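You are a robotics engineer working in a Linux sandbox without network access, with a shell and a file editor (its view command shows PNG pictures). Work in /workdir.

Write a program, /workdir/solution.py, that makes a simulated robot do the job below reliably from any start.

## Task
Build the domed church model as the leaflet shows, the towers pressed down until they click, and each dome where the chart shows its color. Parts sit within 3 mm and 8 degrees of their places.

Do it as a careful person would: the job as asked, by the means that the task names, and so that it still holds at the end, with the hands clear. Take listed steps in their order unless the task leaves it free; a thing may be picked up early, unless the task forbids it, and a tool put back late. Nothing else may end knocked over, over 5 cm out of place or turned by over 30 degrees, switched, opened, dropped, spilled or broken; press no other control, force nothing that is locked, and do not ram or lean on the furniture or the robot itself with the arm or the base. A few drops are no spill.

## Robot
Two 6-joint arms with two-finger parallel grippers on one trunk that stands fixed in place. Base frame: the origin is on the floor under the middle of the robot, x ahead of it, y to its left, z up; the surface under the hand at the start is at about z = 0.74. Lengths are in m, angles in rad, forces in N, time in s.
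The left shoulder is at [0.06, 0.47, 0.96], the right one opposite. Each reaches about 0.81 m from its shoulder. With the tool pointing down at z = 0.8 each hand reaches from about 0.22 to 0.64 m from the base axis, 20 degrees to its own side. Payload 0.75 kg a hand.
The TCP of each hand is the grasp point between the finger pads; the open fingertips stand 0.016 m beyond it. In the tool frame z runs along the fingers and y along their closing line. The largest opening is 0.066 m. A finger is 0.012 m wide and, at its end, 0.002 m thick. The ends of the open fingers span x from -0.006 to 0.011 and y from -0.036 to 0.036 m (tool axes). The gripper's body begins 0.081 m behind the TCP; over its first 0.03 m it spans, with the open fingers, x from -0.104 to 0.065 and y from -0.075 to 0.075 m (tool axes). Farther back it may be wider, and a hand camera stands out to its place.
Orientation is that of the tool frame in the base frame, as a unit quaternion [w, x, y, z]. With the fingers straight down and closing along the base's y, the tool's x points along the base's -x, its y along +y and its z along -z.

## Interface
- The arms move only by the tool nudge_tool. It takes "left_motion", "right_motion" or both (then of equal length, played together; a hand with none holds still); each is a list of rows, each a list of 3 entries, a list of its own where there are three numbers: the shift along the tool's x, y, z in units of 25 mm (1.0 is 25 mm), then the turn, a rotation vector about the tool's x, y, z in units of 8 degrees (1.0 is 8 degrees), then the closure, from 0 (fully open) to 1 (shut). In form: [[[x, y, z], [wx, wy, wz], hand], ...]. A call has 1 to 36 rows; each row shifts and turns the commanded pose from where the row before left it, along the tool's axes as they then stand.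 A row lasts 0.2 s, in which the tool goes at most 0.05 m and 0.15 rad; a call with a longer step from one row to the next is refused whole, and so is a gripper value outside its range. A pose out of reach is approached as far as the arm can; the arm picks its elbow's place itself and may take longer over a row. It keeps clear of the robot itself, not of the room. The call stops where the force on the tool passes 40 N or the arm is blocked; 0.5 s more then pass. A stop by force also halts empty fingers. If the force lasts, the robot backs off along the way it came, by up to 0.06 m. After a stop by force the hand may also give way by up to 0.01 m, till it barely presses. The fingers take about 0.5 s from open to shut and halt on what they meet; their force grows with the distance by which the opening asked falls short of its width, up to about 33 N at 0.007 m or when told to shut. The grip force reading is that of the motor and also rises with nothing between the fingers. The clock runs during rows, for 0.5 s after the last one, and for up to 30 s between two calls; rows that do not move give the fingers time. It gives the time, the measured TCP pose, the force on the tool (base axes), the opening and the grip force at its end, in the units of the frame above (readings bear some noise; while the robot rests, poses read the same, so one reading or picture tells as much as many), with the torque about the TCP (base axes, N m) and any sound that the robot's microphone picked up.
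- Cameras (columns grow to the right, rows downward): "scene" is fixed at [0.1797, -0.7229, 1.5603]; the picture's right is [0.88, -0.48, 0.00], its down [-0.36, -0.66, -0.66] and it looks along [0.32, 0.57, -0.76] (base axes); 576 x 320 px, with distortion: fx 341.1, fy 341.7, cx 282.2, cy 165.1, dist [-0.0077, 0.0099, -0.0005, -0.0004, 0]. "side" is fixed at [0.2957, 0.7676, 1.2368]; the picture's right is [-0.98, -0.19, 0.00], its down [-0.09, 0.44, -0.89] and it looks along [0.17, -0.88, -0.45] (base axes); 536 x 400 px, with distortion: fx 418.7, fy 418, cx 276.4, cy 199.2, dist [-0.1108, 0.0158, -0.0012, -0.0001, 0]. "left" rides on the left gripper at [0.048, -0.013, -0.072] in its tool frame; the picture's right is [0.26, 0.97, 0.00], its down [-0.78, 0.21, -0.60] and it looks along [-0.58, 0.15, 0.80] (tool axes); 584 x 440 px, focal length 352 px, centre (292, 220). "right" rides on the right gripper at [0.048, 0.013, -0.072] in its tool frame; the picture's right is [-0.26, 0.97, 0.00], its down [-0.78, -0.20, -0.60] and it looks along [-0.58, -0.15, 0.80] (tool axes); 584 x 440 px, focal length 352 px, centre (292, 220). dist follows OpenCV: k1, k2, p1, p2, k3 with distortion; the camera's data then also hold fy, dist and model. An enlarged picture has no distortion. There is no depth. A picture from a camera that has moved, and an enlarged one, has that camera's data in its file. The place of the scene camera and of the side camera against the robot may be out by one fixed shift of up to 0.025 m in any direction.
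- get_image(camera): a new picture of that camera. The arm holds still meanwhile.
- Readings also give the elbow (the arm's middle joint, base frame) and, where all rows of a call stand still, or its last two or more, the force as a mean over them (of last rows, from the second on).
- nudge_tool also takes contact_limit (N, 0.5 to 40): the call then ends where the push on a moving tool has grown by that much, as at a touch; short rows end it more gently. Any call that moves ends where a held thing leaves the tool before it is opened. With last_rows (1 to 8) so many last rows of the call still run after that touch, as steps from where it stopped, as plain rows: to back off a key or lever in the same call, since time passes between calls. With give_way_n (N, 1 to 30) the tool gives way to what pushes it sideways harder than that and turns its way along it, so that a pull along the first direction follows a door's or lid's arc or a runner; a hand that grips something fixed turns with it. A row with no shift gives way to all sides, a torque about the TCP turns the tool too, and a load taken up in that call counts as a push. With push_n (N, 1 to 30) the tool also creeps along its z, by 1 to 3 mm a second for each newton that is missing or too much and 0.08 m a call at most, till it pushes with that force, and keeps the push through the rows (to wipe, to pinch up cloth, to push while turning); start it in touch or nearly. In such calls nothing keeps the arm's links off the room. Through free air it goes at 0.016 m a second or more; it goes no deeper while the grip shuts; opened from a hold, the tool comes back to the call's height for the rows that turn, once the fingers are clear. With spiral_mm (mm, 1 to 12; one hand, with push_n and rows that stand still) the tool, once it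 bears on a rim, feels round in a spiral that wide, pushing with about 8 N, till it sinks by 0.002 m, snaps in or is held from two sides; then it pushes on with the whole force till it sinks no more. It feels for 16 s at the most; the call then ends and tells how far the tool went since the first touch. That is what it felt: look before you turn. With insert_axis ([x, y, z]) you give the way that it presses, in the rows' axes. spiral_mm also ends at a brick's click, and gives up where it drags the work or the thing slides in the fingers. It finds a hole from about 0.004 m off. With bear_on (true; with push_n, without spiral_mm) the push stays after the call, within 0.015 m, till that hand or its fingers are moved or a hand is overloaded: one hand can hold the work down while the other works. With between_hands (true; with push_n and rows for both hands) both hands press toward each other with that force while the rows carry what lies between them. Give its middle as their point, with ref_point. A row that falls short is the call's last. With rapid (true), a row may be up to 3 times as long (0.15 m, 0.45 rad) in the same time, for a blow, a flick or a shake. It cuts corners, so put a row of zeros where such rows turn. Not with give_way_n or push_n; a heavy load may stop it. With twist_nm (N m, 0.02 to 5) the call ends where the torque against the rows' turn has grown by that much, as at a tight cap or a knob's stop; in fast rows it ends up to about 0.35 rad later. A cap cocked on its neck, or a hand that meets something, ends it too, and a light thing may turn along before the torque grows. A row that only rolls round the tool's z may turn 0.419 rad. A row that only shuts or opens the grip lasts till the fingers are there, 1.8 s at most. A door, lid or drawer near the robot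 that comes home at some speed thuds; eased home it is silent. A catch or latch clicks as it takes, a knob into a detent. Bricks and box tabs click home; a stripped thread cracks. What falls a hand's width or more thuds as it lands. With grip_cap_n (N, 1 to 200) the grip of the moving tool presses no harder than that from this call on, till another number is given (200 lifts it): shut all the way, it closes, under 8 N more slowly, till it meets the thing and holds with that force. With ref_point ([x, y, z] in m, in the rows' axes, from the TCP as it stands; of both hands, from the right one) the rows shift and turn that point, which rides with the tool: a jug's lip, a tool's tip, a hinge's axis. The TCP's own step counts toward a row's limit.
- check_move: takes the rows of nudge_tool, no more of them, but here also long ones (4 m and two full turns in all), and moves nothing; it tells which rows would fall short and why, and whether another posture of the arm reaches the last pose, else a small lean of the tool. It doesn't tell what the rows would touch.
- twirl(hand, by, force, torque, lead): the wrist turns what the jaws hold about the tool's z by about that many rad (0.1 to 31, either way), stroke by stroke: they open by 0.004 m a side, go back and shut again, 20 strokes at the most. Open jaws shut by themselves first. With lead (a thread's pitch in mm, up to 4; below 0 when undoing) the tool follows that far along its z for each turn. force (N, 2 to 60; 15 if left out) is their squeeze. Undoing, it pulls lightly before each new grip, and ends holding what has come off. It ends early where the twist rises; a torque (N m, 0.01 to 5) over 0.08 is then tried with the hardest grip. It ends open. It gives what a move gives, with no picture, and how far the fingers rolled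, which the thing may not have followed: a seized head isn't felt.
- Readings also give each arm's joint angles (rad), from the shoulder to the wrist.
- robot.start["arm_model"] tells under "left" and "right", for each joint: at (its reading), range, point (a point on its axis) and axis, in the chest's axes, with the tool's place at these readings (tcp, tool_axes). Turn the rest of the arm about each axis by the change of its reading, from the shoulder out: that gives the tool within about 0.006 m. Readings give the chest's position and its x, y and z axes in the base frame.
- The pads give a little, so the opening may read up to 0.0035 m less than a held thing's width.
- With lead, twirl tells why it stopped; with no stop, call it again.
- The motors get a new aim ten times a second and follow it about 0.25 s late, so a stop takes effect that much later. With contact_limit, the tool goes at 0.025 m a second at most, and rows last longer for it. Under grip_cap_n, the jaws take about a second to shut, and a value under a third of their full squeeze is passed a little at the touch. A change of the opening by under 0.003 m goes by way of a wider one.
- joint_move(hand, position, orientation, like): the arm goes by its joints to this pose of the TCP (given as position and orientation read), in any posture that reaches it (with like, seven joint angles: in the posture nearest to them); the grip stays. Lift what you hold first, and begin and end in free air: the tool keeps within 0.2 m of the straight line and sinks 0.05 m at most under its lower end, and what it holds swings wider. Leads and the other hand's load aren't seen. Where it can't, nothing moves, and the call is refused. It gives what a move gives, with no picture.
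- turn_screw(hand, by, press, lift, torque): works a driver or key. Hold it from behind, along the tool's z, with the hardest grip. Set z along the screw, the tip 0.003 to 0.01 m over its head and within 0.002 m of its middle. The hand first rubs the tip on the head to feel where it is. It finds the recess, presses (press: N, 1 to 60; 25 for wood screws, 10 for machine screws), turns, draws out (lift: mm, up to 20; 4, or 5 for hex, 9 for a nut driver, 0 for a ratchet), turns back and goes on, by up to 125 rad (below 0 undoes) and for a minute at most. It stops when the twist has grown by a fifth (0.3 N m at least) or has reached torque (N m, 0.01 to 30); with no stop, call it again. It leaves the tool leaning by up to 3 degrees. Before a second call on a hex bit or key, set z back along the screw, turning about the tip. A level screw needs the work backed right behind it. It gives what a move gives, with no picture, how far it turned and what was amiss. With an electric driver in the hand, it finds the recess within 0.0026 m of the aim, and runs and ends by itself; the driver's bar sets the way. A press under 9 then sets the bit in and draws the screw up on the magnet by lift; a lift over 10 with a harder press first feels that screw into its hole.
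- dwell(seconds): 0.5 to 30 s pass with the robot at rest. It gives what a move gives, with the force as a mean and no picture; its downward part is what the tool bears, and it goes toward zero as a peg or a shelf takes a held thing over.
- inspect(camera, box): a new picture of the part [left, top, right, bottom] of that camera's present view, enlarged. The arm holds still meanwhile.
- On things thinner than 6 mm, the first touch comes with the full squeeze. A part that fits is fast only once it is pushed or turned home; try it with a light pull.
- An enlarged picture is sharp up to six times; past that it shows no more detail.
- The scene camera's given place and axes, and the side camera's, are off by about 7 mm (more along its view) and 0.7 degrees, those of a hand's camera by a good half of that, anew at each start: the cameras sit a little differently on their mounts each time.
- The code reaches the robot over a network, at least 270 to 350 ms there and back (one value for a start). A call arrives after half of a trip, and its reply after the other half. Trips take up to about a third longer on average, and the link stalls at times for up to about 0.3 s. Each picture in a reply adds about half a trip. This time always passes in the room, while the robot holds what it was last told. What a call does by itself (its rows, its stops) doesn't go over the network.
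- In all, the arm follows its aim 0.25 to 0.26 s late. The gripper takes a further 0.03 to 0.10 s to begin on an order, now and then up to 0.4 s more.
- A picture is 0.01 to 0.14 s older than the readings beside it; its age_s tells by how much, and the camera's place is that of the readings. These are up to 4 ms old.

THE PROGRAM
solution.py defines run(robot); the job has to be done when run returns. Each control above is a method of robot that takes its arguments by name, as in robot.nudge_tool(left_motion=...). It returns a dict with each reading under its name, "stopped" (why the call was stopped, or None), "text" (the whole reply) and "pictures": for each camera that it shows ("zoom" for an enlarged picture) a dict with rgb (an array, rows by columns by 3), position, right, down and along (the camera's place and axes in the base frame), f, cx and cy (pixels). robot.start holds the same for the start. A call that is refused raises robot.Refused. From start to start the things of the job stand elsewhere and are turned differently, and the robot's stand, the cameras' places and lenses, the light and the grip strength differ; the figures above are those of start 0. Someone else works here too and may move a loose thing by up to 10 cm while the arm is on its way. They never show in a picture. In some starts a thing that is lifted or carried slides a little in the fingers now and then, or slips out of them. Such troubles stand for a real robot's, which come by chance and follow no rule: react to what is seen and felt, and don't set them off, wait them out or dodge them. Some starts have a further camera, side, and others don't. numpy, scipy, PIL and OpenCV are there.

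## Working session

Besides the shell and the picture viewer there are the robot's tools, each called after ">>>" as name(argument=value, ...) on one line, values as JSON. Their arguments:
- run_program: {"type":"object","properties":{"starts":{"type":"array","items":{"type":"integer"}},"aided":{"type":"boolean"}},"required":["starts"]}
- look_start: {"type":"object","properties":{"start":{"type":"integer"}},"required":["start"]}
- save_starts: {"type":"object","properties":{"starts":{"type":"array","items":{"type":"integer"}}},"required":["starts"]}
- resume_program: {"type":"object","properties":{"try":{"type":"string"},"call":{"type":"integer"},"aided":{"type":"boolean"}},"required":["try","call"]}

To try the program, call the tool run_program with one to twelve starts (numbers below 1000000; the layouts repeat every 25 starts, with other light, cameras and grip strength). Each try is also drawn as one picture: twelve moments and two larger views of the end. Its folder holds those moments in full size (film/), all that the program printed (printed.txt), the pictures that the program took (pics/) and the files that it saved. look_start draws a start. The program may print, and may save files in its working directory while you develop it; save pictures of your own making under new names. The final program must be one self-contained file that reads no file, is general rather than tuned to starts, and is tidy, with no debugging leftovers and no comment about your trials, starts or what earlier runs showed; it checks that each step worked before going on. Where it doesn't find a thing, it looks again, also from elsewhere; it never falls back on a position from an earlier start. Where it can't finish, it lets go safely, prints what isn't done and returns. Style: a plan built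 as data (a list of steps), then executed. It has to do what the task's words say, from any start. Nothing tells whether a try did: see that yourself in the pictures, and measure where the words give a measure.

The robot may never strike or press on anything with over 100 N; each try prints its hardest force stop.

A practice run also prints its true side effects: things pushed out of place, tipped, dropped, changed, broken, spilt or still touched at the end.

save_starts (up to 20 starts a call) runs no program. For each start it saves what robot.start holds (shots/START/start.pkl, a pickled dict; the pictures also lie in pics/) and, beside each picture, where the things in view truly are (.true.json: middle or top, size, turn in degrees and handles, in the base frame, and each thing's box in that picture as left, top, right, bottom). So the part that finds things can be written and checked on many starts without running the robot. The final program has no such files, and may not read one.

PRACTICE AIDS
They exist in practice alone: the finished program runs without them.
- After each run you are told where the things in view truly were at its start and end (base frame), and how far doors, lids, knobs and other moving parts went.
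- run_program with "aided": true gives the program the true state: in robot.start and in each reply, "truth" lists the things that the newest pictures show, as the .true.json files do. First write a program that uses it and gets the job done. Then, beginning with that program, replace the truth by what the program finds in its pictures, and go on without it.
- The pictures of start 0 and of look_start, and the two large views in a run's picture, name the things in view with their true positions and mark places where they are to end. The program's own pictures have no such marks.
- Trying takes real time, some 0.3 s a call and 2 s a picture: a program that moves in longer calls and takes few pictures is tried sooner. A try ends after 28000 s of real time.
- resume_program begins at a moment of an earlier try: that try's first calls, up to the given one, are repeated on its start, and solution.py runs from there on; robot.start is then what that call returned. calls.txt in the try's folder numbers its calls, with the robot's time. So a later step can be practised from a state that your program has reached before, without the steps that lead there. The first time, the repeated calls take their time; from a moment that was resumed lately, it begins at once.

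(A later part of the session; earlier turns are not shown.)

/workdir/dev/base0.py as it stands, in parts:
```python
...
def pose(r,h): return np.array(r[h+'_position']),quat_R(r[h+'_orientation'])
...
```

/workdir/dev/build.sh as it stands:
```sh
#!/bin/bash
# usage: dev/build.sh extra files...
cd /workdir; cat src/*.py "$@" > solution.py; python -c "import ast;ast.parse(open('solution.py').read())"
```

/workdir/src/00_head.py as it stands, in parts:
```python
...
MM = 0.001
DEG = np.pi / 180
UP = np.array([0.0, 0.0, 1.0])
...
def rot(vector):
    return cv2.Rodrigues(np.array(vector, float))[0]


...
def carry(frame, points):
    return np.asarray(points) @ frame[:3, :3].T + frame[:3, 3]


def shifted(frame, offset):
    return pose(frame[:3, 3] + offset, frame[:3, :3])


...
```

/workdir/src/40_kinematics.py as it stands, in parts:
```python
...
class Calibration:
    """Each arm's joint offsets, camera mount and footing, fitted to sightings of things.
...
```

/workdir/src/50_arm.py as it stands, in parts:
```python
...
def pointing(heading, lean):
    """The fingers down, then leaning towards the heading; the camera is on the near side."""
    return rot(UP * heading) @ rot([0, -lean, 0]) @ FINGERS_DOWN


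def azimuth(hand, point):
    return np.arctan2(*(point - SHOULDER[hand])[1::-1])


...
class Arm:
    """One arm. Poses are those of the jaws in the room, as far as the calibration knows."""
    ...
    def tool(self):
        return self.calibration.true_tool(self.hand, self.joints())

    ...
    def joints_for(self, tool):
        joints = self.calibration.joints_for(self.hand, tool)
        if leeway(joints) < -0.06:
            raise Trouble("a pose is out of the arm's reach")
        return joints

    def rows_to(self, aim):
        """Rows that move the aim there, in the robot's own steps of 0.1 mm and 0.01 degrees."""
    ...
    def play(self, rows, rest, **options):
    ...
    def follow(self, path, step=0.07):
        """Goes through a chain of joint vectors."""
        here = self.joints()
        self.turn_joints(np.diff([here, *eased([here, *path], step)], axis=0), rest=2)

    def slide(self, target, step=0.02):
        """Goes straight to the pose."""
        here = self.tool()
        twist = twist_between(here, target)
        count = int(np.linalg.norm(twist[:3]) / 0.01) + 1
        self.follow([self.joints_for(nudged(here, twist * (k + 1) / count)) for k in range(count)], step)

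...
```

```bash
cd /workdir && python - <<'E'
import pickle,numpy as np,glob
np.set_printoptions(precision=1,suppress=True,linewidth=260,formatter={'float':lambda v:'%5.1f'%v})
o=pickle.load(open(glob.glob('runs/029*/log.pkl')[0],'rb'))
print(o[0][0][2].tolist(),o[0][0][5:])
for log in o:
    a0,q0,r0=log[0][:3]
    for l in log: print('aim',(l[0]-a0)[1:3]*1e3,'q',(l[1]-q0)*1e3,'read',(l[2]-r0)*1e3,'gap',(l[0]-l[2])*1e3,'F',np.array(l[3]))
    print()
E
```

```text
[0.553, 0.182, 1.805, -0.002, 0.984, 0.005] ([0.4188, -0.2488, 0.9271], [0.083, -0.27, 0.959, 0.023])
aim [  0.0   0.0] q [  0.0   0.0   0.0   0.0   0.0   0.0] read [  0.0   0.0   0.0   0.0   0.0   0.0] gap [  1.8   4.5   5.0 -11.5  -2.7   4.3] F [  1.0   1.0   1.0]
aim [  0.0   0.0] q [  1.5   0.0   1.3  -2.8  -0.9   4.8] read [  0.0   0.0   0.0   0.0   0.0   2.0] gap [  1.8   4.5   5.0 -11.5  -2.7   2.3] F [  0.5   0.1   0.9]
aim [  0.0   0.0] q [  1.1   1.1   0.7  -2.1   0.6   4.0] read [  0.0   0.0   0.0   0.0   0.0   2.0] gap [  1.8   4.5   5.0 -11.5  -2.7   2.3] F [  0.3  -0.6   1.1]
aim [  0.0   0.0] q [  1.0   0.9   1.7  -2.0  -0.2   4.0] read [  0.0   0.0   0.0   0.0   0.0   2.0] gap [  1.8   4.5   5.0 -11.5  -2.7   2.3] F [ -0.3  -0.4   1.5]
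aim [  0.0   0.0] q [  0.8   1.2   2.4  -2.0  -1.2   3.7] read [  0.0   0.0   1.0   0.0   0.0   2.0] gap [  1.8   4.5   4.0 -11.5  -2.7   2.3] F [  0.1  -0.1   0.7]
aim [  0.0   0.0] q [  0.6   1.0   3.3  -1.8  -1.9   1.5] read [  0.0   0.0   1.0   0.0   0.0   2.0] gap [  1.8   4.5   4.0 -11.5  -2.7   2.3] F [  0.4   0.3   0.7]
aim [  2.3   0.2] q [  0.8   2.6   2.6  -2.0  -2.8   3.7] read [  0.0   0.0   3.0  -1.0  -3.0   2.0] gap [  1.8   6.8   2.2 -10.5   0.2   2.3] F [  0.8   0.9   1.1]
aim [  5.0  -0.2] q [ -0.9   2.8   4.8   3.8  -4.3  -2.7] read [  0.0   1.0   3.0   4.0  -3.0  -2.0] gap [  1.8   8.5   1.8 -15.5   0.5   6.3] F [  0.4  -0.7   0.6]
aim [  7.6   0.1] q [ -1.0   2.9   6.1   3.8  -5.7  -2.8] read [  0.0   1.0   3.0   4.0  -3.0  -2.0] gap [  1.7  11.0   2.1 -15.5   0.2   6.3] F [  0.6   0.0   0.9]
aim [  9.9   0.3] q [ -1.4  12.1   4.7   3.2  -0.8  -2.4] read [ -1.0  10.0   5.0   4.0   0.0  -3.0] gap [  2.7   4.4   0.3 -15.5  -2.9   7.1] F [ -0.8   0.1   0.4]
aim [ 12.6  -0.2] q [ -1.6  12.0   5.1   3.2  -1.1  -2.6] read [ -1.0  10.0   5.0   4.0   0.0  -3.0] gap [  2.9   7.1  -0.2 -15.5  -2.6   7.3] F [  0.3  -1.1  -0.3]
aim [ 14.9   0.0] q [ -1.7  13.1   4.7   3.2  -1.8  -2.7] read [ -1.0  12.0   5.0   4.0  -1.0  -3.0] gap [  2.9   7.4   0.0 -15.5  -1.7   7.3] F [  0.5   0.4   0.5]
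aim [ 17.5  -0.2] q [ -1.0  11.9   9.8   1.8  -9.5  -1.3] read [ -1.0  12.0   7.0   4.0  -7.0  -3.0] gap [  2.9  10.0  -2.2 -15.5   4.4   7.3] F [  0.5   0.3   1.2]
aim [ 20.1  -0.1] q [ -1.7  17.7   8.6   3.6  -2.1  -2.9] read [ -1.0  17.0   7.0   4.0  -1.0  -3.0] gap [  2.8   7.6  -2.1 -15.5  -1.7   7.3] F [ -0.7  -0.7   0.2]
aim [ 22.5   0.1] q [ -2.2  19.3   7.9   4.3  -1.1  -3.8] read [ -1.0  19.0   7.0   4.0  -1.0  -3.0] gap [  2.8   8.0  -1.9 -15.5  -1.8   7.3] F [ -0.5   0.1   1.5]
aim [ 25.1  -0.2] q [ -1.3  22.4   9.1   2.5  -2.9  -1.9] read [ -1.0  20.0   7.0   4.0  -1.0  -3.0] gap [  2.8   9.6  -2.2 -15.5  -1.7   7.1] F [  0.4  -1.0   0.5]
aim [ 27.5  -0.1] q [ -1.2  25.4   9.0   1.0  -3.3  -3.0] read [ -1.0  24.0   7.0   2.0  -1.0  -3.0] gap [  2.7   8.0  -2.1 -13.4  -1.5   7.1] F [ -1.6  -0.7   0.0]
aim [ 29.8   0.1] q [ -1.7  24.8   9.9   1.9  -8.0  -2.1] read [ -1.0  24.0   7.0   0.0  -5.0  -2.0] gap [  2.7  10.3  -1.9 -11.4   2.4   6.1] F [ -0.1   0.3   1.1]
aim [ 32.6  -0.1] q [ -1.6  36.1   8.2   1.5   3.4  -1.2] read [ -1.0  34.0   7.0   0.0   4.0  -2.0] gap [  2.7   3.1  -2.1 -11.4  -6.8   6.1] F [ -2.2  -0.6  -1.1]
aim [ 35.1  -0.0] q [ -1.9  37.4   8.5   1.5   1.8  -1.5] read [ -1.0  36.0   7.0   0.0   4.0  -2.0] gap [  2.9   3.5  -2.0 -11.5  -6.7   6.4] F [ -2.0  -1.1  -0.3]
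aim [ 37.4   0.1] q [ -1.8  39.1   7.6   1.5   1.0  -1.5] read [ -1.0  38.0   5.0   0.0   4.0  -2.0] gap [  2.9   3.9   0.1 -11.4  -6.7   6.4] F [ -1.7  -0.4   0.2]
aim [ 40.0  -0.1] q [ -1.2  39.8   7.1   0.8  -1.1  -0.5] read [ -1.0  38.0   5.0   0.0   0.0  -2.0] gap [  2.8   6.5  -0.1 -11.4  -2.6   6.2] F [ -0.3  -0.1   0.4]
aim [ 42.3   0.1] q [ -1.5  39.9   7.3   1.8  -5.8  -1.3] read [ -1.0  40.0   5.0   0.0  -3.0  -2.0] gap [  2.8   6.8   0.1 -11.4   0.3   6.2] F [  0.0   0.7   0.3]
aim [ 45.0   0.2] q [ -0.5  42.1   8.3   3.0  -5.1  -0.9] read [ -1.0  41.0   5.0   4.0  -3.0  -3.0] gap [  2.8   8.4   0.2 -15.4   0.1   7.2] F [ -0.9  -0.6   0.6]
aim [ 47.6  -0.0] q [ -0.8  43.4   6.9   3.7  -3.1  -1.6] read [ -1.0  41.0   5.0   4.0  -3.0  -3.0] gap [  2.8  11.0  -0.0 -15.4   0.2   7.2] F [ -0.4  -0.3   0.7]
aim [ 49.9   0.1] q [ -0.1  48.0   7.4  -1.9  -2.8   0.0] read [  0.0  47.0   5.0  -3.0  -1.0   2.0] gap [  1.8   7.4   0.1  -8.6  -1.8   2.4] F [ -1.7  -1.3   0.4]
aim [ 52.6  -0.3] q [  0.5  51.6   5.3  -0.6  -0.3  -0.0] read [  0.0  48.0   5.0  -1.0  -1.0   0.0] gap [  1.8   9.1  -0.3 -10.6  -1.5   4.4] F [ -1.0  -0.3   1.2]
aim [ 54.9  -0.1] q [  0.4  51.4   6.2  -0.6  -1.1  -0.1] read [  0.0  50.0   5.0  -1.0  -1.0   0.0] gap [  1.8   9.4  -0.1 -10.6  -1.6   4.2] F [  0.2  -1.4   1.0]
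aim [ 54.9  -0.1] q [  0.5  51.5   6.8  -0.6  -1.8   0.0] read [  0.0  50.0   7.0   0.0  -1.0   0.0] gap [  1.8   9.4  -2.1 -11.6  -1.6   4.2] F [ -0.4  -0.4   0.3]
aim [ 54.9  -0.1] q [  0.3  51.6   7.4  -0.6  -2.5  -0.2] read [  0.0  50.0   7.0   0.0  -1.0   0.0] gap [  1.8   9.4  -2.1 -11.6  -1.6   4.2] F [  0.3  -0.1   0.9]
aim [ 54.9  -0.1] q [  0.1  51.8   7.9  -0.6  -3.2  -0.4] read [  0.0  50.0   7.0   0.0  -1.0   0.0] gap [  1.8   9.4  -2.1 -11.6  -1.6   4.2] F [ -1.0   1.1   1.0]
aim [ 55.1   2.5] q [  0.3  52.2   8.0  -0.6  -3.7  -0.2] read [  0.0  50.0   7.0   0.0  -1.0   0.0] gap [  1.7   9.6   0.5 -11.6  -1.9   4.2] F [  0.3  -0.3   2.1]
aim [ 55.2   4.8] q [  1.3  56.1  12.1  -1.4   0.9   1.2] read [  0.0  55.0  10.0   0.0   2.0   0.0] gap [  2.0   4.6  -0.2 -11.6  -4.6   4.5] F [ -1.6  -0.6  -0.1]
aim [ 54.9   7.7] q [  1.1  57.1  10.9  -0.7   3.0   0.7] read [  0.0  55.0  10.0   0.0   4.0   0.0] gap [  2.0   4.3   2.7 -11.6  -6.8   4.5] F [ -0.6  -0.5   0.6]
aim [ 54.8  10.1] q [  1.3  56.8  11.8  -1.4   0.5   1.3] read [  0.0  55.0  10.0   0.0   2.0   0.0] gap [  1.9   4.3   5.1 -11.6  -4.7   4.5] F [  0.7   1.4   1.9]
aim [ 55.1  12.5] q [  1.8  56.2  16.2  -2.1  -5.3   2.1] read [  0.0  55.0  14.0   0.0  -3.0   0.0] gap [  1.9   4.6   3.5 -11.6   0.2   4.5] F [  0.8   1.4  -0.4]
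aim [ 55.1  15.0] q [  1.4  57.1  20.4  -1.4  -8.4   1.3] read [  0.0  55.0  19.0   0.0  -7.0   0.0] gap [  1.9   4.5   1.0 -11.6   4.2   4.3] F [  1.1   1.2   0.9]
aim [ 55.0  17.4] q [ -1.6  57.0  21.3   4.2  -8.3  -4.6] read [ -1.0  55.0  19.0   4.0  -7.0  -5.0] gap [  2.9   4.5   3.4 -15.6   4.3   9.3] F [  0.8   1.6   0.7]
aim [ 55.1  19.7] q [ -0.9  56.9  24.3   2.5  -8.8  -3.0] read [ -1.0  55.0  22.0   4.0  -7.0  -5.0] gap [  2.9   4.6   2.7 -15.6   4.5   9.3] F [  0.5   0.3  -0.2]
aim [ 54.8  22.6] q [ -1.2  57.4  24.4   2.9  -1.2  -3.5] read [ -1.0  55.0  22.0   4.0   0.0  -5.0] gap [  2.9   4.3   5.6 -15.6  -2.6   9.4] F [  0.6  -0.2   2.0]
aim [ 55.0  25.2] q [ -0.7  57.5  25.9  -0.2  -4.2  -1.4] read [ -1.0  55.0  24.0   2.0  -1.0  -5.0] gap [  2.8   4.4   6.2 -13.6  -1.9   9.4] F [  0.4   0.3   1.4]
aim [ 55.0  27.5] q [ -1.6  57.8  28.7   0.6  -5.4  -2.7] read [ -1.0  57.0  28.0   2.0  -5.0  -5.0] gap [  2.8   2.5   4.5 -13.5   2.3   9.4] F [  0.5   0.2   0.7]
aim [ 55.0  29.9] q [ -2.0  57.4  31.6   3.6  -6.4  -4.7] read [ -1.0  57.0  29.0   5.0  -7.0  -7.0] gap [  2.8   2.5   5.9 -16.5   4.3  11.4] F [  0.2   0.0   0.0]
aim [ 55.0  32.4] q [ -0.5  57.6  32.6  -3.4  -6.0  -1.4] read [  0.0  57.0  31.0  -3.0  -5.0  -2.0] gap [  1.8   2.5   6.4  -8.5   2.4   6.2] F [  0.5   0.6   0.2]
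aim [ 55.2  34.8] q [ -1.3  57.7  35.0   0.2  -5.1  -1.6] read [  0.0  57.0  35.0  -1.0  -5.0  -2.0] gap [  1.8   2.7   4.8 -10.5   2.3   6.2] F [  0.3   1.3   0.3]

aim [  0.0   0.0] q [  0.0   0.0   0.0   0.0   0.0   0.0] read [  0.0   0.0   0.0   0.0   0.0   0.0] gap [  1.3  -1.5  14.1 -11.3 -14.8   3.7] F [ -0.8  -0.2   0.6]
aim [  0.0   0.0] q [ -0.5   1.0  -1.6   1.0   2.5  -0.9] read [  0.0   0.0   0.0   0.0   0.0   0.0] gap [  1.3  -1.5  14.1 -11.3 -14.8   3.7] F [ -0.5  -1.0   0.2]
aim [  0.0   0.0] q [ -0.2   0.9  -0.2   0.1  -0.6  -0.3] read [  0.0   0.0   0.0   0.0  -2.0   0.0] gap [  1.3  -1.5  14.1 -11.3 -12.8   3.7] F [ -0.4   0.0   1.2]
aim [  0.0   0.0] q [ -0.2   1.0   0.5   0.1  -1.5  -0.3] read [  0.0   0.0   1.0   0.0  -2.0   0.0] gap [  1.3  -1.5  13.1 -11.3 -12.8   3.7] F [  0.3  -0.3   1.8]
aim [  0.0   0.0] q [ -0.5   1.9   0.3   0.2  -2.2  -0.5] read [  0.0   0.0   1.0   0.0  -2.0   0.0] gap [  1.3  -1.5  13.1 -11.3 -12.8   3.7] F [ -0.2   0.2   0.3]
aim [  0.0   0.0] q [ -0.5   1.4   1.9   0.2  -3.3  -0.6] read [  0.0   2.0   1.0   0.0  -4.0   0.0] gap [  1.3  -3.5  13.1 -11.3 -10.8   3.7] F [ -0.6   0.7  -0.1]
aim [  2.5   0.2] q [ -0.5   3.8   1.4  -0.3  -5.3   1.6] read [  0.0   2.0   5.0   0.0  -9.0   0.0] gap [  1.3  -1.0   9.3 -11.3  -6.0   3.7] F [  1.9   0.8   0.2]
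aim [  5.1   0.1] q [  0.1   3.0  12.2  -5.1  -9.6   1.8] read [  0.0   2.0  14.0  -4.0 -11.0   2.0] gap [  1.2   1.6   0.2  -7.3  -3.9   1.7] F [ -1.7  -1.3   0.1]
aim [  7.3   0.4] q [  0.0   2.9  13.1  -4.6 -10.3  -0.3] read [  0.0   2.0  14.0  -6.0 -11.0   2.0] gap [  1.4   3.8   0.5  -5.4  -4.0   1.7] F [  0.0  -0.1   0.6]
aim [ 10.1  -0.3] q [  0.3   3.2  13.8  -5.3 -11.5   2.1] read [  0.0   2.0  14.0  -6.0 -12.0   2.0] gap [  1.3   6.7  -0.1  -5.2  -2.7   1.5] F [ -1.7   0.1   0.2]
aim [ 12.7  -0.4] q [  0.0  15.3   4.3  -3.5   2.9   0.5] read [  0.0  12.0   8.0  -4.0  -2.0   2.0] gap [  1.2  -0.7   5.7  -7.2 -12.6   1.5] F [ -4.2  -2.1  -0.7]
aim [ 15.2  -0.2] q [ -0.4  15.5   5.8  -1.9  -1.1  -0.3] read [  0.0  14.0   8.0  -4.0  -4.0   2.0] gap [  1.2  -0.3   5.9  -7.2 -10.8   1.5] F [ -1.4  -1.1   0.7]
aim [ 17.4   0.1] q [  0.3  14.3   8.0  -3.5  -6.3   0.3] read [  0.0  14.0   8.0  -4.0  -7.0   2.0] gap [  1.4   1.9   6.2  -7.3  -7.9   1.8] F [  0.8   0.0   0.7]
aim [ 20.0   0.0] q [ -0.1  18.6   5.7  -2.6  -6.5  -0.4] read [  0.0  17.0   8.0  -4.0  -9.0   2.0] gap [  1.3   1.5   6.1  -7.3  -5.7   1.8] F [ -1.0  -0.8   0.7]
aim [ 22.4   0.2] q [  0.1  23.2  10.7  -0.6  -3.9  -0.3] read [  0.0  23.0  10.0  -2.0  -4.0   2.0] gap [  1.3  -2.0   4.3  -9.3 -10.9   1.6] F [ -4.2  -3.2  -1.1]
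aim [ 24.9   0.4] q [  0.1  23.8   9.6  -0.7  -3.4  -0.2] read [  0.0  23.0  10.0  -2.0  -4.0   2.0] gap [  1.2   0.5   4.5  -9.3 -11.1   1.6] F [ -1.8  -1.0  -0.5]
aim [ 27.6  -0.4] q [ -0.5  22.9  10.8   0.3  -8.0  -1.2] read [  0.0  23.0  10.0  -2.0  -9.0   2.0] gap [  1.4   3.2   3.7  -9.4  -5.5   1.8] F [ -0.4  -0.2   0.4]
aim [ 30.1  -0.2] q [ -0.2  23.6  11.7  -0.5 -11.5  -0.5] read [  0.0  23.0  12.0  -2.0 -12.0   2.0] gap [  1.3   5.6   1.9  -9.2  -2.7   1.6] F [  1.0   0.3   1.3]
aim [ 32.6  -0.1] q [  1.0  34.0   9.4  -3.3  -4.1   4.8] read [  0.0  33.0  10.0  -2.0  -6.0   2.0] gap [  1.3  -1.9   4.1  -9.2  -8.9   1.6] F [ -4.4  -2.5  -0.8]
aim [ 35.2  -0.2] q [  0.2  34.4   9.8  -0.3  -5.4   1.1] read [  0.0  35.0   8.0  -2.0  -6.0   2.0] gap [  1.2  -1.3   6.0  -9.2  -8.7   1.6] F [ -4.1  -2.8  -0.2]
aim [ 37.4   0.1] q [  0.4  34.7   9.3  -0.4  -5.2   1.3] read [  0.0  35.0   8.0   0.0  -6.0   2.0] gap [  1.2   0.9   6.2 -11.2  -8.8   1.5] F [ -1.6  -0.7   0.2]
aim [ 39.8   0.3] q [ -0.3  38.4   4.1   1.5  -6.5  -0.7] read [  0.0  35.0   8.0  -2.0 -11.0   2.0] gap [  1.4   3.4   6.4  -9.3  -4.0   1.7] F [  0.3  -1.1   0.2]
aim [ 42.3   0.5] q [  0.1  38.0   7.1  -0.1 -12.8   0.3] read [  0.0  37.0   8.0  -2.0 -14.0   2.0] gap [  1.3   3.8   6.6  -9.3  -1.2   1.7] F [ -0.2   0.0   1.0]
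aim [ 45.3  -0.4] q [ -0.0  39.9  12.4   0.5 -11.7   0.6] read [  0.0  38.0  14.0   0.0 -14.0   2.0] gap [  1.3   5.8  -0.3 -11.4  -0.6   1.7] F [ -0.2  -0.6   0.4]
aim [ 47.5  -0.1] q [  0.6  44.7  12.1  -1.5  -9.2   0.0] read [  0.0  44.0  14.0  -2.0 -12.0   2.0] gap [  1.3   2.0  -0.0  -9.4  -2.7   1.7] F [ -2.2  -0.9  -0.1]
aim [ 50.0   0.1] q [  0.9  45.5  11.2  -2.3 -10.9   0.6] read [  0.0  44.0  14.0  -4.0 -14.0   2.0] gap [  1.3   4.5   0.2  -7.2  -0.9   1.7] F [ -0.7  -0.6   1.6]
aim [ 52.6  -0.0] q [  0.4  52.0  11.3   0.2  -3.7   1.7] read [  0.0  51.0  14.0   0.0  -7.0   2.0] gap [  1.3   0.1   0.1 -11.2  -7.8   1.6] F [ -2.4  -3.1   0.1]
aim [ 55.0   0.1] q [  0.4  52.6  10.2   0.2  -3.2   1.8] read [  0.0  51.0  14.0   0.0  -7.0   2.0] gap [  1.3   2.6   0.3 -11.2  -8.0   1.6] F [ -1.9  -1.8   0.4]
aim [ 55.0   0.1] q [  0.4  52.8  10.6   0.2  -3.8   1.8] read [  0.0  51.0  14.0   0.0  -7.0   2.0] gap [  1.3   2.6   0.3 -11.2  -8.0   1.6] F [ -1.6  -1.1   0.4]
aim [ 55.0   0.1] q [  0.3  53.2  10.2   0.3  -3.8   1.6] read [  0.0  51.0  14.0   0.0  -7.0   2.0] gap [  1.3   2.6   0.3 -11.2  -8.0   1.6] F [ -1.2  -0.5   0.5]
aim [ 55.0   0.1] q [  0.3  53.9   9.3   0.2  -3.5   1.7] read [  0.0  52.0  12.0   0.0  -7.0   2.0] gap [  1.3   1.6   2.3 -11.2  -8.0   1.6] F [ -0.8  -1.6  -0.6]
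aim [ 54.8   2.9] q [  0.6  53.2  11.4  -0.6  -6.8   2.3] read [  0.0  52.0  12.0   0.0  -9.0   2.0] gap [  1.2   1.4   5.0 -11.3  -6.1   1.6] F [ -0.6  -0.1   0.8]
aim [ 54.8   5.3] q [  0.5  54.1  16.8  -0.6 -13.1   2.3] read [  0.0  52.0  19.0   0.0 -16.0   2.0] gap [  1.2   1.4   0.4 -11.3   1.1   1.6] F [  1.6   1.9   1.3]
aim [ 54.9   7.9] q [ -0.0  53.7  18.4  -2.2  -7.0   1.0] read [  0.0  52.0  19.0  -6.0  -9.0   3.0] gap [  1.2   1.4   3.0  -5.3  -6.1   0.6] F [ -2.5  -1.8  -1.1]
aim [ 55.1   9.8] q [ -0.0  53.8  18.6  -2.2  -7.3   1.0] read [  1.0  52.0  19.0  -6.0  -9.0   3.0] gap [  0.4   1.6   4.9  -5.4  -5.7   0.7] F [ -1.8  -0.7   0.3]
aim [ 55.1  12.2] q [  1.4  54.3  24.8  -4.4 -11.5   3.2] read [  1.0  52.0  26.0  -6.0 -14.0   3.0] gap [  0.4   1.6   0.3  -5.4  -0.5   0.7] F [  2.0   2.0   0.8]
aim [ 55.1  14.8] q [  2.1  53.8  28.7   0.0 -14.4   4.3] read [  1.0  52.0  29.0   0.0 -16.0   3.0] gap [  0.3   1.7  -0.1 -11.2   1.3   0.6] F [ -0.3  -0.6   0.4]
aim [ 55.0  17.5] q [  1.5  53.6  29.8  -2.3  -9.9   3.2] read [  1.0  52.0  29.0  -4.0  -9.0   3.0] gap [  0.2   1.5   2.6  -7.2  -5.8   0.6] F [ -0.8  -1.1  -0.1]
aim [ 55.2  19.8] q [  1.1  54.9  27.7  -1.4  -7.2   2.5] read [  1.0  54.0  29.0  -4.0  -9.0   3.0] gap [  0.2  -0.3   4.9  -7.2  -5.7   0.6] F [ -1.2  -0.6   0.8]
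aim [ 55.0  22.5] q [  1.1  55.0  28.1  -1.4  -7.7   2.5] read [  1.0  54.0  29.0  -4.0 -11.0   3.0] gap [  0.2  -0.5   7.6  -7.2  -3.8   0.6] F [  0.8  -0.1   0.1]
aim [ 54.8  25.2] q [  2.2  55.7  32.6  -3.3 -10.5   4.3] read [  1.0  54.0  34.0  -4.0 -14.0   3.0] gap [  0.4  -0.6   5.3  -7.3  -0.9   0.7] F [  1.8   1.4   0.7]
aim [ 55.0  27.5] q [  2.1  55.6  34.5  -6.2  -7.2   5.2] read [  1.0  54.0  36.0  -7.0  -9.0   3.0] gap [  0.3  -0.4   5.6  -4.4  -5.8   0.7] F [ -0.6  -1.0  -0.3]
aim [ 54.9  30.2] q [  2.0  54.9  35.5  -1.0  -6.9   3.2] read [  1.0  54.0  34.0   0.0  -9.0   3.0] gap [  0.3  -0.6  10.3 -11.4  -5.9   0.7] F [ -1.6  -0.5   0.5]
aim [ 54.9  32.8] q [  1.3  55.2  40.9  -0.2 -10.4   3.0] read [  1.0  54.0  40.0   0.0 -11.0   2.0] gap [  0.3  -0.5   6.9 -11.4  -4.1   1.7] F [  1.2   0.9   0.6]
aim [ 54.9  35.2] q [  1.5  55.0  49.2  -1.7 -16.0   3.8] read [  1.0  54.0  48.0   0.0 -16.0   2.0] gap [  0.2  -0.6   1.4 -11.2   1.1   1.6] F [  0.3  -0.5   0.7]
```

```bash
cd /workdir && cat > dev/x13.py <<'E'


import pickle
def run(robot):
    c=Calibration(robot.start); a=Arm(robot,'right',c); rng=np.random.default_rng(0); log=[]
    for p,lean in (([0.42,-0.25,0.88],10),([0.60,-0.02,0.88],38),([0.55,-0.1,0.92],25)):
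        p=np.array(p); T=pose(p,pointing(azimuth('right',p),lean*DEG)); pt=np.array([30*np.sin(lean*DEG),0,10+30*np.cos(lean*DEG)])*MM
        R=rot(-UP*azimuth('right',p))
        a.follow([a.joints_for(shifted(T,UP*0.03))])
        for k in range(9):
            var=k%3; step,gr,gt,rows=((2,0.3,0.5,1),(2.5,0.6,0.9,1),(1.5,0.4,0.7,2))[var]
            a.slide(shifted(T,UP*0.032),0.02); a.slide(shifted(T,UP*0.02),0.01); t0=a.reply['t']; goal=carry(T,pt)+np.r_[rng.normal(size=2)*MM,0]; l=[]
            for i in range(40):
                e=R@(carry(a.tool(),pt)-goal)/MM; l.append(e)
                if e[2]<-1.5: break
                d=R.T@np.array([-gr*e[0],-gt*e[1]*(abs(e[1])>0.35),-step])*MM
                a.play([r for j in range(rows) for r in a.rows_to(shifted(a.aim,d/rows))],1)
            log.append((lean,var,a.reply['t']-t0,np.array(l)))
    pickle.dump(log,open('log.pkl','wb'))
E
dev/build.sh dev/x13.py
cat > dev/t_x13.py <<'E'
import pickle,numpy as np,glob,sys
np.set_printoptions(precision=1,suppress=True,linewidth=260,formatter={'float':lambda v:'%4.1f'%v})
res={}
for f in sorted(glob.glob('runs/%s*/log.pkl'%sys.argv[1])):
    for lean,var,t,l in pickle.load(open(f,'rb')):
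        i=np.argmax(l[:,2]<0); w=l[i-1,2]/(l[i-1,2]-l[i,2]); land=l[i-1]*(1-w)+l[i]*w
        res.setdefault(var,[]).append(np.r_[land[:2],t])
        if len(sys.argv)>2: print(lean,var,'r',l[:,0],'\n     t',l[:,1],'\n     z',l[:,2])
for v,r in res.items():
    r=np.array(r); print(v,'mean',r.mean(0),'rms',np.sqrt((r**2).mean(0)).round(2).tolist()); print('  r',r[:,0]); print('  t',r[:,1])
E
```

```text
(no output)
```

>>> run_program(starts=[3,5], aided=true)

```text
start 3: the program ran to its end; ended at 638 s after 435 calls; force stops 0; side effects: none; picture: runs/030_start3/film.png
truly, at the start (base frame, m): church model base middle [0.514, -0.242, 0.763], turned 84.0 degrees; small dome middle [0.354, -0.477, 0.766], turned -119.0 degrees; small dome middle [0.632, -0.044, 0.766], turned 156.0 degrees; small dome middle [0.373, -0.617, 0.766], turned -14.0 degrees; small dome middle [0.483, 0.048, 0.766], turned -179.0 degrees; large dome middle [0.315, -0.139, 0.77], turned -94.0 degrees; large dome middle [0.711, -0.488, 0.77], turned -74.0 degrees; large dome middle [0.312, -0.038, 0.77], turned -92.0 degrees; large dome middle [0.687, -0.315, 0.77], turned -24.0 degrees; tent spire middle [0.475, -0.558, 0.773], turned 159.0 degrees; top dome middle [0.693, -0.436, 0.763], turned 92.0 degrees; model tree middle [0.398, 0.138, 0.762], turned -98.0 degrees; short tower middle [0.557, 0.064, 0.767], turned -112.0 degrees; short tower middle [0.33, -0.301, 0.767], turned -64.0 degrees; short tower middle [0.543, 0.14, 0.767], turned 79.0 degrees; short tower middle [0.381, -0.562, 0.767], turned -25.0 degrees
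truly, at the end (base frame, m): church model base middle [0.514, -0.242, 0.763], turned 84.0 degrees; small dome middle [0.354, -0.477, 0.766], turned -119.0 degrees; small dome middle [0.632, -0.044, 0.766], turned 156.0 degrees; small dome middle [0.373, -0.617, 0.766], turned -14.0 degrees; small dome middle [0.483, 0.048, 0.766], turned -179.0 degrees; large dome middle [0.315, -0.139, 0.77], turned -94.0 degrees; large dome middle [0.711, -0.488, 0.77], turned -74.0 degrees; large dome middle [0.312, -0.038, 0.77], turned -92.0 degrees; large dome middle [0.687, -0.315, 0.77], turned -24.0 degrees; tent spire middle [0.475, -0.558, 0.773], turned 159.0 degrees; top dome middle [0.693, -0.436, 0.763], turned 92.0 degrees; model tree middle [0.398, 0.138, 0.762], turned -98.0 degrees; short tower middle [0.557, 0.064, 0.767], turned -112.0 degrees; short tower middle [0.33, -0.301, 0.767], turned -64.0 degrees; short tower middle [0.543, 0.14, 0.767], turned 79.0 degrees; short tower middle [0.381, -0.562, 0.767], turned -25.0 degrees

start 5: the program ran to its end; ended at 672 s after 434 calls; force stops 0; side effects: none; picture: runs/030_start5/film.png
truly, at the start (base frame, m): church model base middle [0.53, 0.005, 0.763], turned -90.0 degrees; small dome middle [0.655, -0.361, 0.766], turned -74.0 degrees; small dome middle [0.314, 0.141, 0.766], turned 130.0 degrees; small dome middle [0.494, -0.334, 0.766], turned 87.0 degrees; small dome middle [0.619, 0.224, 0.766], turned -112.0 degrees; large dome middle [0.349, 0.073, 0.77], turned -154.0 degrees; large dome middle [0.403, -0.232, 0.77], turned -123.0 degrees; large dome middle [0.517, 0.194, 0.77], turned -114.0 degrees; large dome middle [0.335, -0.282, 0.77], turned 107.0 degrees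; tent spire middle [0.628, -0.293, 0.773], turned -116.0 degrees; top dome middle [0.562, -0.42, 0.763], turned 49.0 degrees; model tree middle [0.441, 0.222, 0.762], turned -86.0 degrees; short tower middle [0.343, 0.345, 0.767], turned 15.0 degrees; short tower middle [0.355, -0.065, 0.767], turned 103.0 degrees; short tower middle [0.319, -0.006, 0.767], turned 100.0 degrees; short tower middle [0.321, -0.35, 0.767], turned -173.0 degrees
truly, at the end (base frame, m): church model base middle [0.53, 0.005, 0.763], turned -90.0 degrees; small dome middle [0.655, -0.361, 0.766], turned -74.0 degrees; small dome middle [0.314, 0.141, 0.766], turned 130.0 degrees; small dome middle [0.494, -0.334, 0.766], turned 87.0 degrees; small dome middle [0.619, 0.224, 0.766], turned -112.0 degrees; large dome middle [0.349, 0.073, 0.77], turned -154.0 degrees; large dome middle [0.403, -0.232, 0.77], turned -123.0 degrees; large dome middle [0.517, 0.194, 0.77], turned -114.0 degrees; large dome middle [0.335, -0.282, 0.77], turned 107.0 degrees; tent spire middle [0.628, -0.293, 0.773], turned -116.0 degrees; top dome middle [0.562, -0.42, 0.763], turned 49.0 degrees; model tree middle [0.441, 0.222, 0.762], turned -86.0 degrees; short tower middle [0.343, 0.345, 0.767], turned 15.0 degrees; short tower middle [0.355, -0.065, 0.767], turned 103.0 degrees; short tower middle [0.319, -0.006, 0.767], turned 100.0 degrees; short tower middle [0.321, -0.35, 0.767], turned -173.0 degrees
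```

```bash
cd /workdir && python dev/t_x13.py 030; python dev/t_x13.py 030_start5 v | head -60 | tail -42
```

```text
0 mean [ 0.2 -0.2 17.9] rms [0.34, 0.47, 18.63]
  r [-0.3  0.1  0.2  1.0  0.2  0.2  0.1 -0.2  0.4  0.2 -0.1 -0.0 -0.1  0.4  0.2  0.4  0.5 -0.3]
  t [-0.3 -0.2 -0.1 -0.4 -0.4 -0.2 -0.0 -0.0 -0.6 -0.6  0.2 -0.6  0.4 -1.2  0.5 -0.0 -0.1 -0.4]
1 mean [ 0.0 -0.0 13.3] rms [0.57, 0.43, 13.88]
  r [ 0.3  0.3  0.4  1.1 -0.9 -0.6 -0.4 -0.4 -0.3  1.0  0.2  0.4 -0.1 -0.2 -0.7 -0.7  0.7 -0.1]
  t [-0.6  0.4  0.5  0.0  0.3 -0.4  0.0 -0.6 -0.1 -0.1 -0.0 -0.8 -0.2 -0.4 -0.3  0.1  0.6  0.8]
2 mean [-0.2  0.0 25.4] rms [0.5, 0.44, 26.84]
  r [-0.1  0.3 -0.5 -0.3 -0.6  0.0 -0.5 -0.5 -0.5 -0.8 -0.2 -0.0 -0.8 -0.7  0.6  0.7  0.0  0.4]
  t [ 0.0 -0.1  0.0  0.5 -0.6 -0.1 -1.5  0.2 -0.1  0.4  0.0  0.2  0.5  0.0 -0.0 -0.0  0.2  0.3]
10 0 r [ 3.1  2.2  2.3  1.2 -0.1 -0.6 -0.0  0.2 -0.1  0.0  0.5] 
     t [ 1.0  0.8  1.0  1.0  1.0  1.2  0.3 -0.9 -0.6 -0.7 -0.5] 
     z [17.7 15.5 13.7 11.9  9.8  7.8  5.1  2.5  1.4 -1.5 -2.7]
10 1 r [ 2.0  1.5  2.1 -0.2 -0.3 -0.4  0.2  0.6  0.1] 
     t [ 0.0  0.0  1.3  1.1  0.3 -0.3 -0.7 -0.8 -0.8] 
     z [18.1 16.1 13.5 10.5  8.8  5.9  2.8  0.8 -2.0]
10 2 r [ 1.5  0.6  1.0  1.0  0.0  0.2 -0.7 -0.4 -0.2  0.2 -0.0  0.6  0.8 -0.6 -0.7] 
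     t [-1.6 -1.5 -0.5 -0.6  0.2  0.4  0.8  1.0  0.7  0.7  0.5  0.3  0.4  0.0 -0.3] 
     z [18.7 17.1 16.3 14.5 12.2 11.2  8.8  7.7  6.3  5.1  3.3  2.1  1.2 -1.0 -2.6]
38 0 r [ 1.3  0.2  0.8  0.2 -0.4 -0.2  0.0  1.7  1.6  0.1 -0.1 -0.2 -0.2  0.3  1.0 -0.2 -0.2  0.9  1.4 -0.2 -0.2  0.3  0.3  0.9] 
     t [-1.8 -0.9 -0.1 -0.0 -0.1 -0.1  0.1  0.2  0.3  0.4  0.1  0.3  0.3  0.3  0.3  0.3  0.3  0.4  0.4  0.4  0.4  0.3  0.3  0.3] 
     z [27.1 22.3 22.1 19.7 16.7 17.1 17.8 18.9 18.8 13.0 10.3  8.7  8.8  9.1  9.2  4.9  4.9  4.8  5.0 -0.3 -0.5 -1.1 -1.4 -2.9]
38 1 r [-1.9 -1.6 -0.4  0.1  1.3  0.1  0.1  1.0  0.8  0.3  0.3 -0.2 -0.4  1.2  0.8] 
     t [-1.4  0.3  0.5  0.4  0.3  0.7  0.7  0.7  0.6  0.4 -0.4 -0.1 -0.5 -1.0 -0.8] 
     z [13.2 13.8 15.7 16.4 16.0  9.8  9.8  9.4  7.1  4.2  2.5 -0.6 -0.8 -0.2 -2.1]
38 2 r [ 1.8 -0.3 -0.4  0.1  0.7 -1.1 -1.1 -0.5 -0.1  0.7  1.9  2.5  1.2 -0.7 -0.9 -0.9 -0.5 -0.4 -0.2  0.2  0.7] 
     t [-1.5 -1.1 -1.1  0.3  0.3  0.3  0.4  0.5  0.8  0.8  0.3  0.3  0.4  0.4  0.5 -0.0 -0.1 -0.1 -0.1 -0.4 -0.3] 
     z [21.8 14.3 14.4 15.0 15.2  9.2  9.4  9.8 11.0 11.5 12.3 11.8  6.7  1.7 -0.7 -0.8 -0.2 -0.1 -0.0 -0.9 -1.5]
38 0 r [-0.2 -0.4 -0.1 -0.1  0.7  0.2 -0.1 -0.1  0.7  1.0  0.2  0.2  0.1  0.9  0.6  0.5  0.2] 
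     t [ 0.5  0.6  0.4  0.5  0.5  0.5  0.6  0.7  0.6  0.5  0.5 -0.1 -0.2 -0.1 -1.2 -1.2 -1.3] 
     z [20.2 20.1 18.9 18.8 18.2 15.0 13.3 13.1 13.4 12.7  7.6  7.3  6.1  6.5  3.0  1.3 -1.7]
38 1 r [ 0.8  0.7  1.4 -1.3 -1.3  0.0  2.0  1.3  0.8 -1.3] 
     t [ 0.8  0.7  0.6 -0.4 -0.4 -0.3 -0.5 -0.6 -0.4 -0.4] 
     z [12.6 11.5 10.8  4.8  5.3  7.7  9.3  5.1  3.4 -3.9]
38 2 r [ 1.5  1.6  1.9  0.4  0.6  0.1 -0.5 -0.4 -0.2  0.7  0.6 -0.4 -0.2 -0.3 -0.2  0.4  1.3  1.3 -0.8 -0.6  0.1 -0.1  1.0  1.0  0.4] 
     t [-0.2 -0.4 -0.5 -0.6 -0.5 -0.4 -0.2 -0.2 -0.3 -0.2 -0.3  0.0 -0.0 -0.0 -0.0  0.2  0.1  0.2  0.0  0.1 -0.0  0.1  0.3  0.0  0.3] 
     z [24.0 24.1 21.5 16.3 16.4 13.3 10.8 11.0 11.1 11.4 10.8  6.7  6.3  6.3  6.3  6.6  6.7  5.3 -0.3 -0.4 -0.3 -0.7 -0.3 -1.4 -4.1]
38 0 r [ 0.2  1.4  0.6  0.3  0.9 -0.6 -0.9 -0.2  0.0  0.2  0.4] 
     t [ 0.1  0.2  0.3  0.3  0.3  0.1  0.1  0.2  0.3  0.5  0.2] 
     z [15.6 16.3 11.2  9.8  9.7  4.3  2.9  3.2  2.7 -0.3 -2.0]
38 1 r [ 0.0  0.6 -0.9 -0.9 -0.4  0.9  0.8  0.1  0.4  0.8  0.2  0.8 -0.8 -0.2  0.6  1.0 -0.6] 
     t [ 0.3  0.7  0.6  0.6  0.6  1.0  0.3 -0.4 -0.5 -0.4 -0.3 -0.2 -0.3 -0.3 -0.3 -0.3 -0.3] 
     z [17.9 16.6 12.3 12.7 13.8 14.7 10.9  8.3  7.5  7.1  4.8  4.4 -0.5 -0.1 -1.0 -0.9 -5.9]
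38 2 r [-0.9  0.2  0.8  0.6 -0.1 -0.7  0.1  0.6  0.7 -1.3] 
     t [ 1.1  0.9  2.1  1.0  0.1  0.0  0.0 -0.0 -0.0 -0.1] 
     z [12.0 11.3 10.7  9.1  5.8  3.9  1.2  0.1 -0.7 -7.6]
25 0 r [ 1.6  0.6  0.7  0.9  1.1  0.6 -0.1 -0.7 -0.4  0.1  0.7 -1.0] 
     t [-1.3 -1.3 -0.5  0.7  1.2  1.3  1.2  1.3  1.3  0.1 -0.1  0.2] 
     z [20.5 16.9 15.6 13.9 11.8  9.3  6.7  4.8  3.7  2.9  0.8 -3.4]
25 1 r [ 1.3  1.8 -1.6 -1.6 -0.0  0.3  0.6  1.3  0.8  0.6 -0.5 -0.1 -0.0 -0.6 -1.5] 
     t [-0.5 -0.5  0.3  0.3  0.4  0.4  0.4  0.4  0.5  0.2  0.7  0.3  0.4  0.1 -0.2] 
     z [24.1 23.0 14.4 14.6 15.6 15.6 15.4 15.1 11.4  9.3  6.7  4.9  3.7  0.2 -2.1]
```

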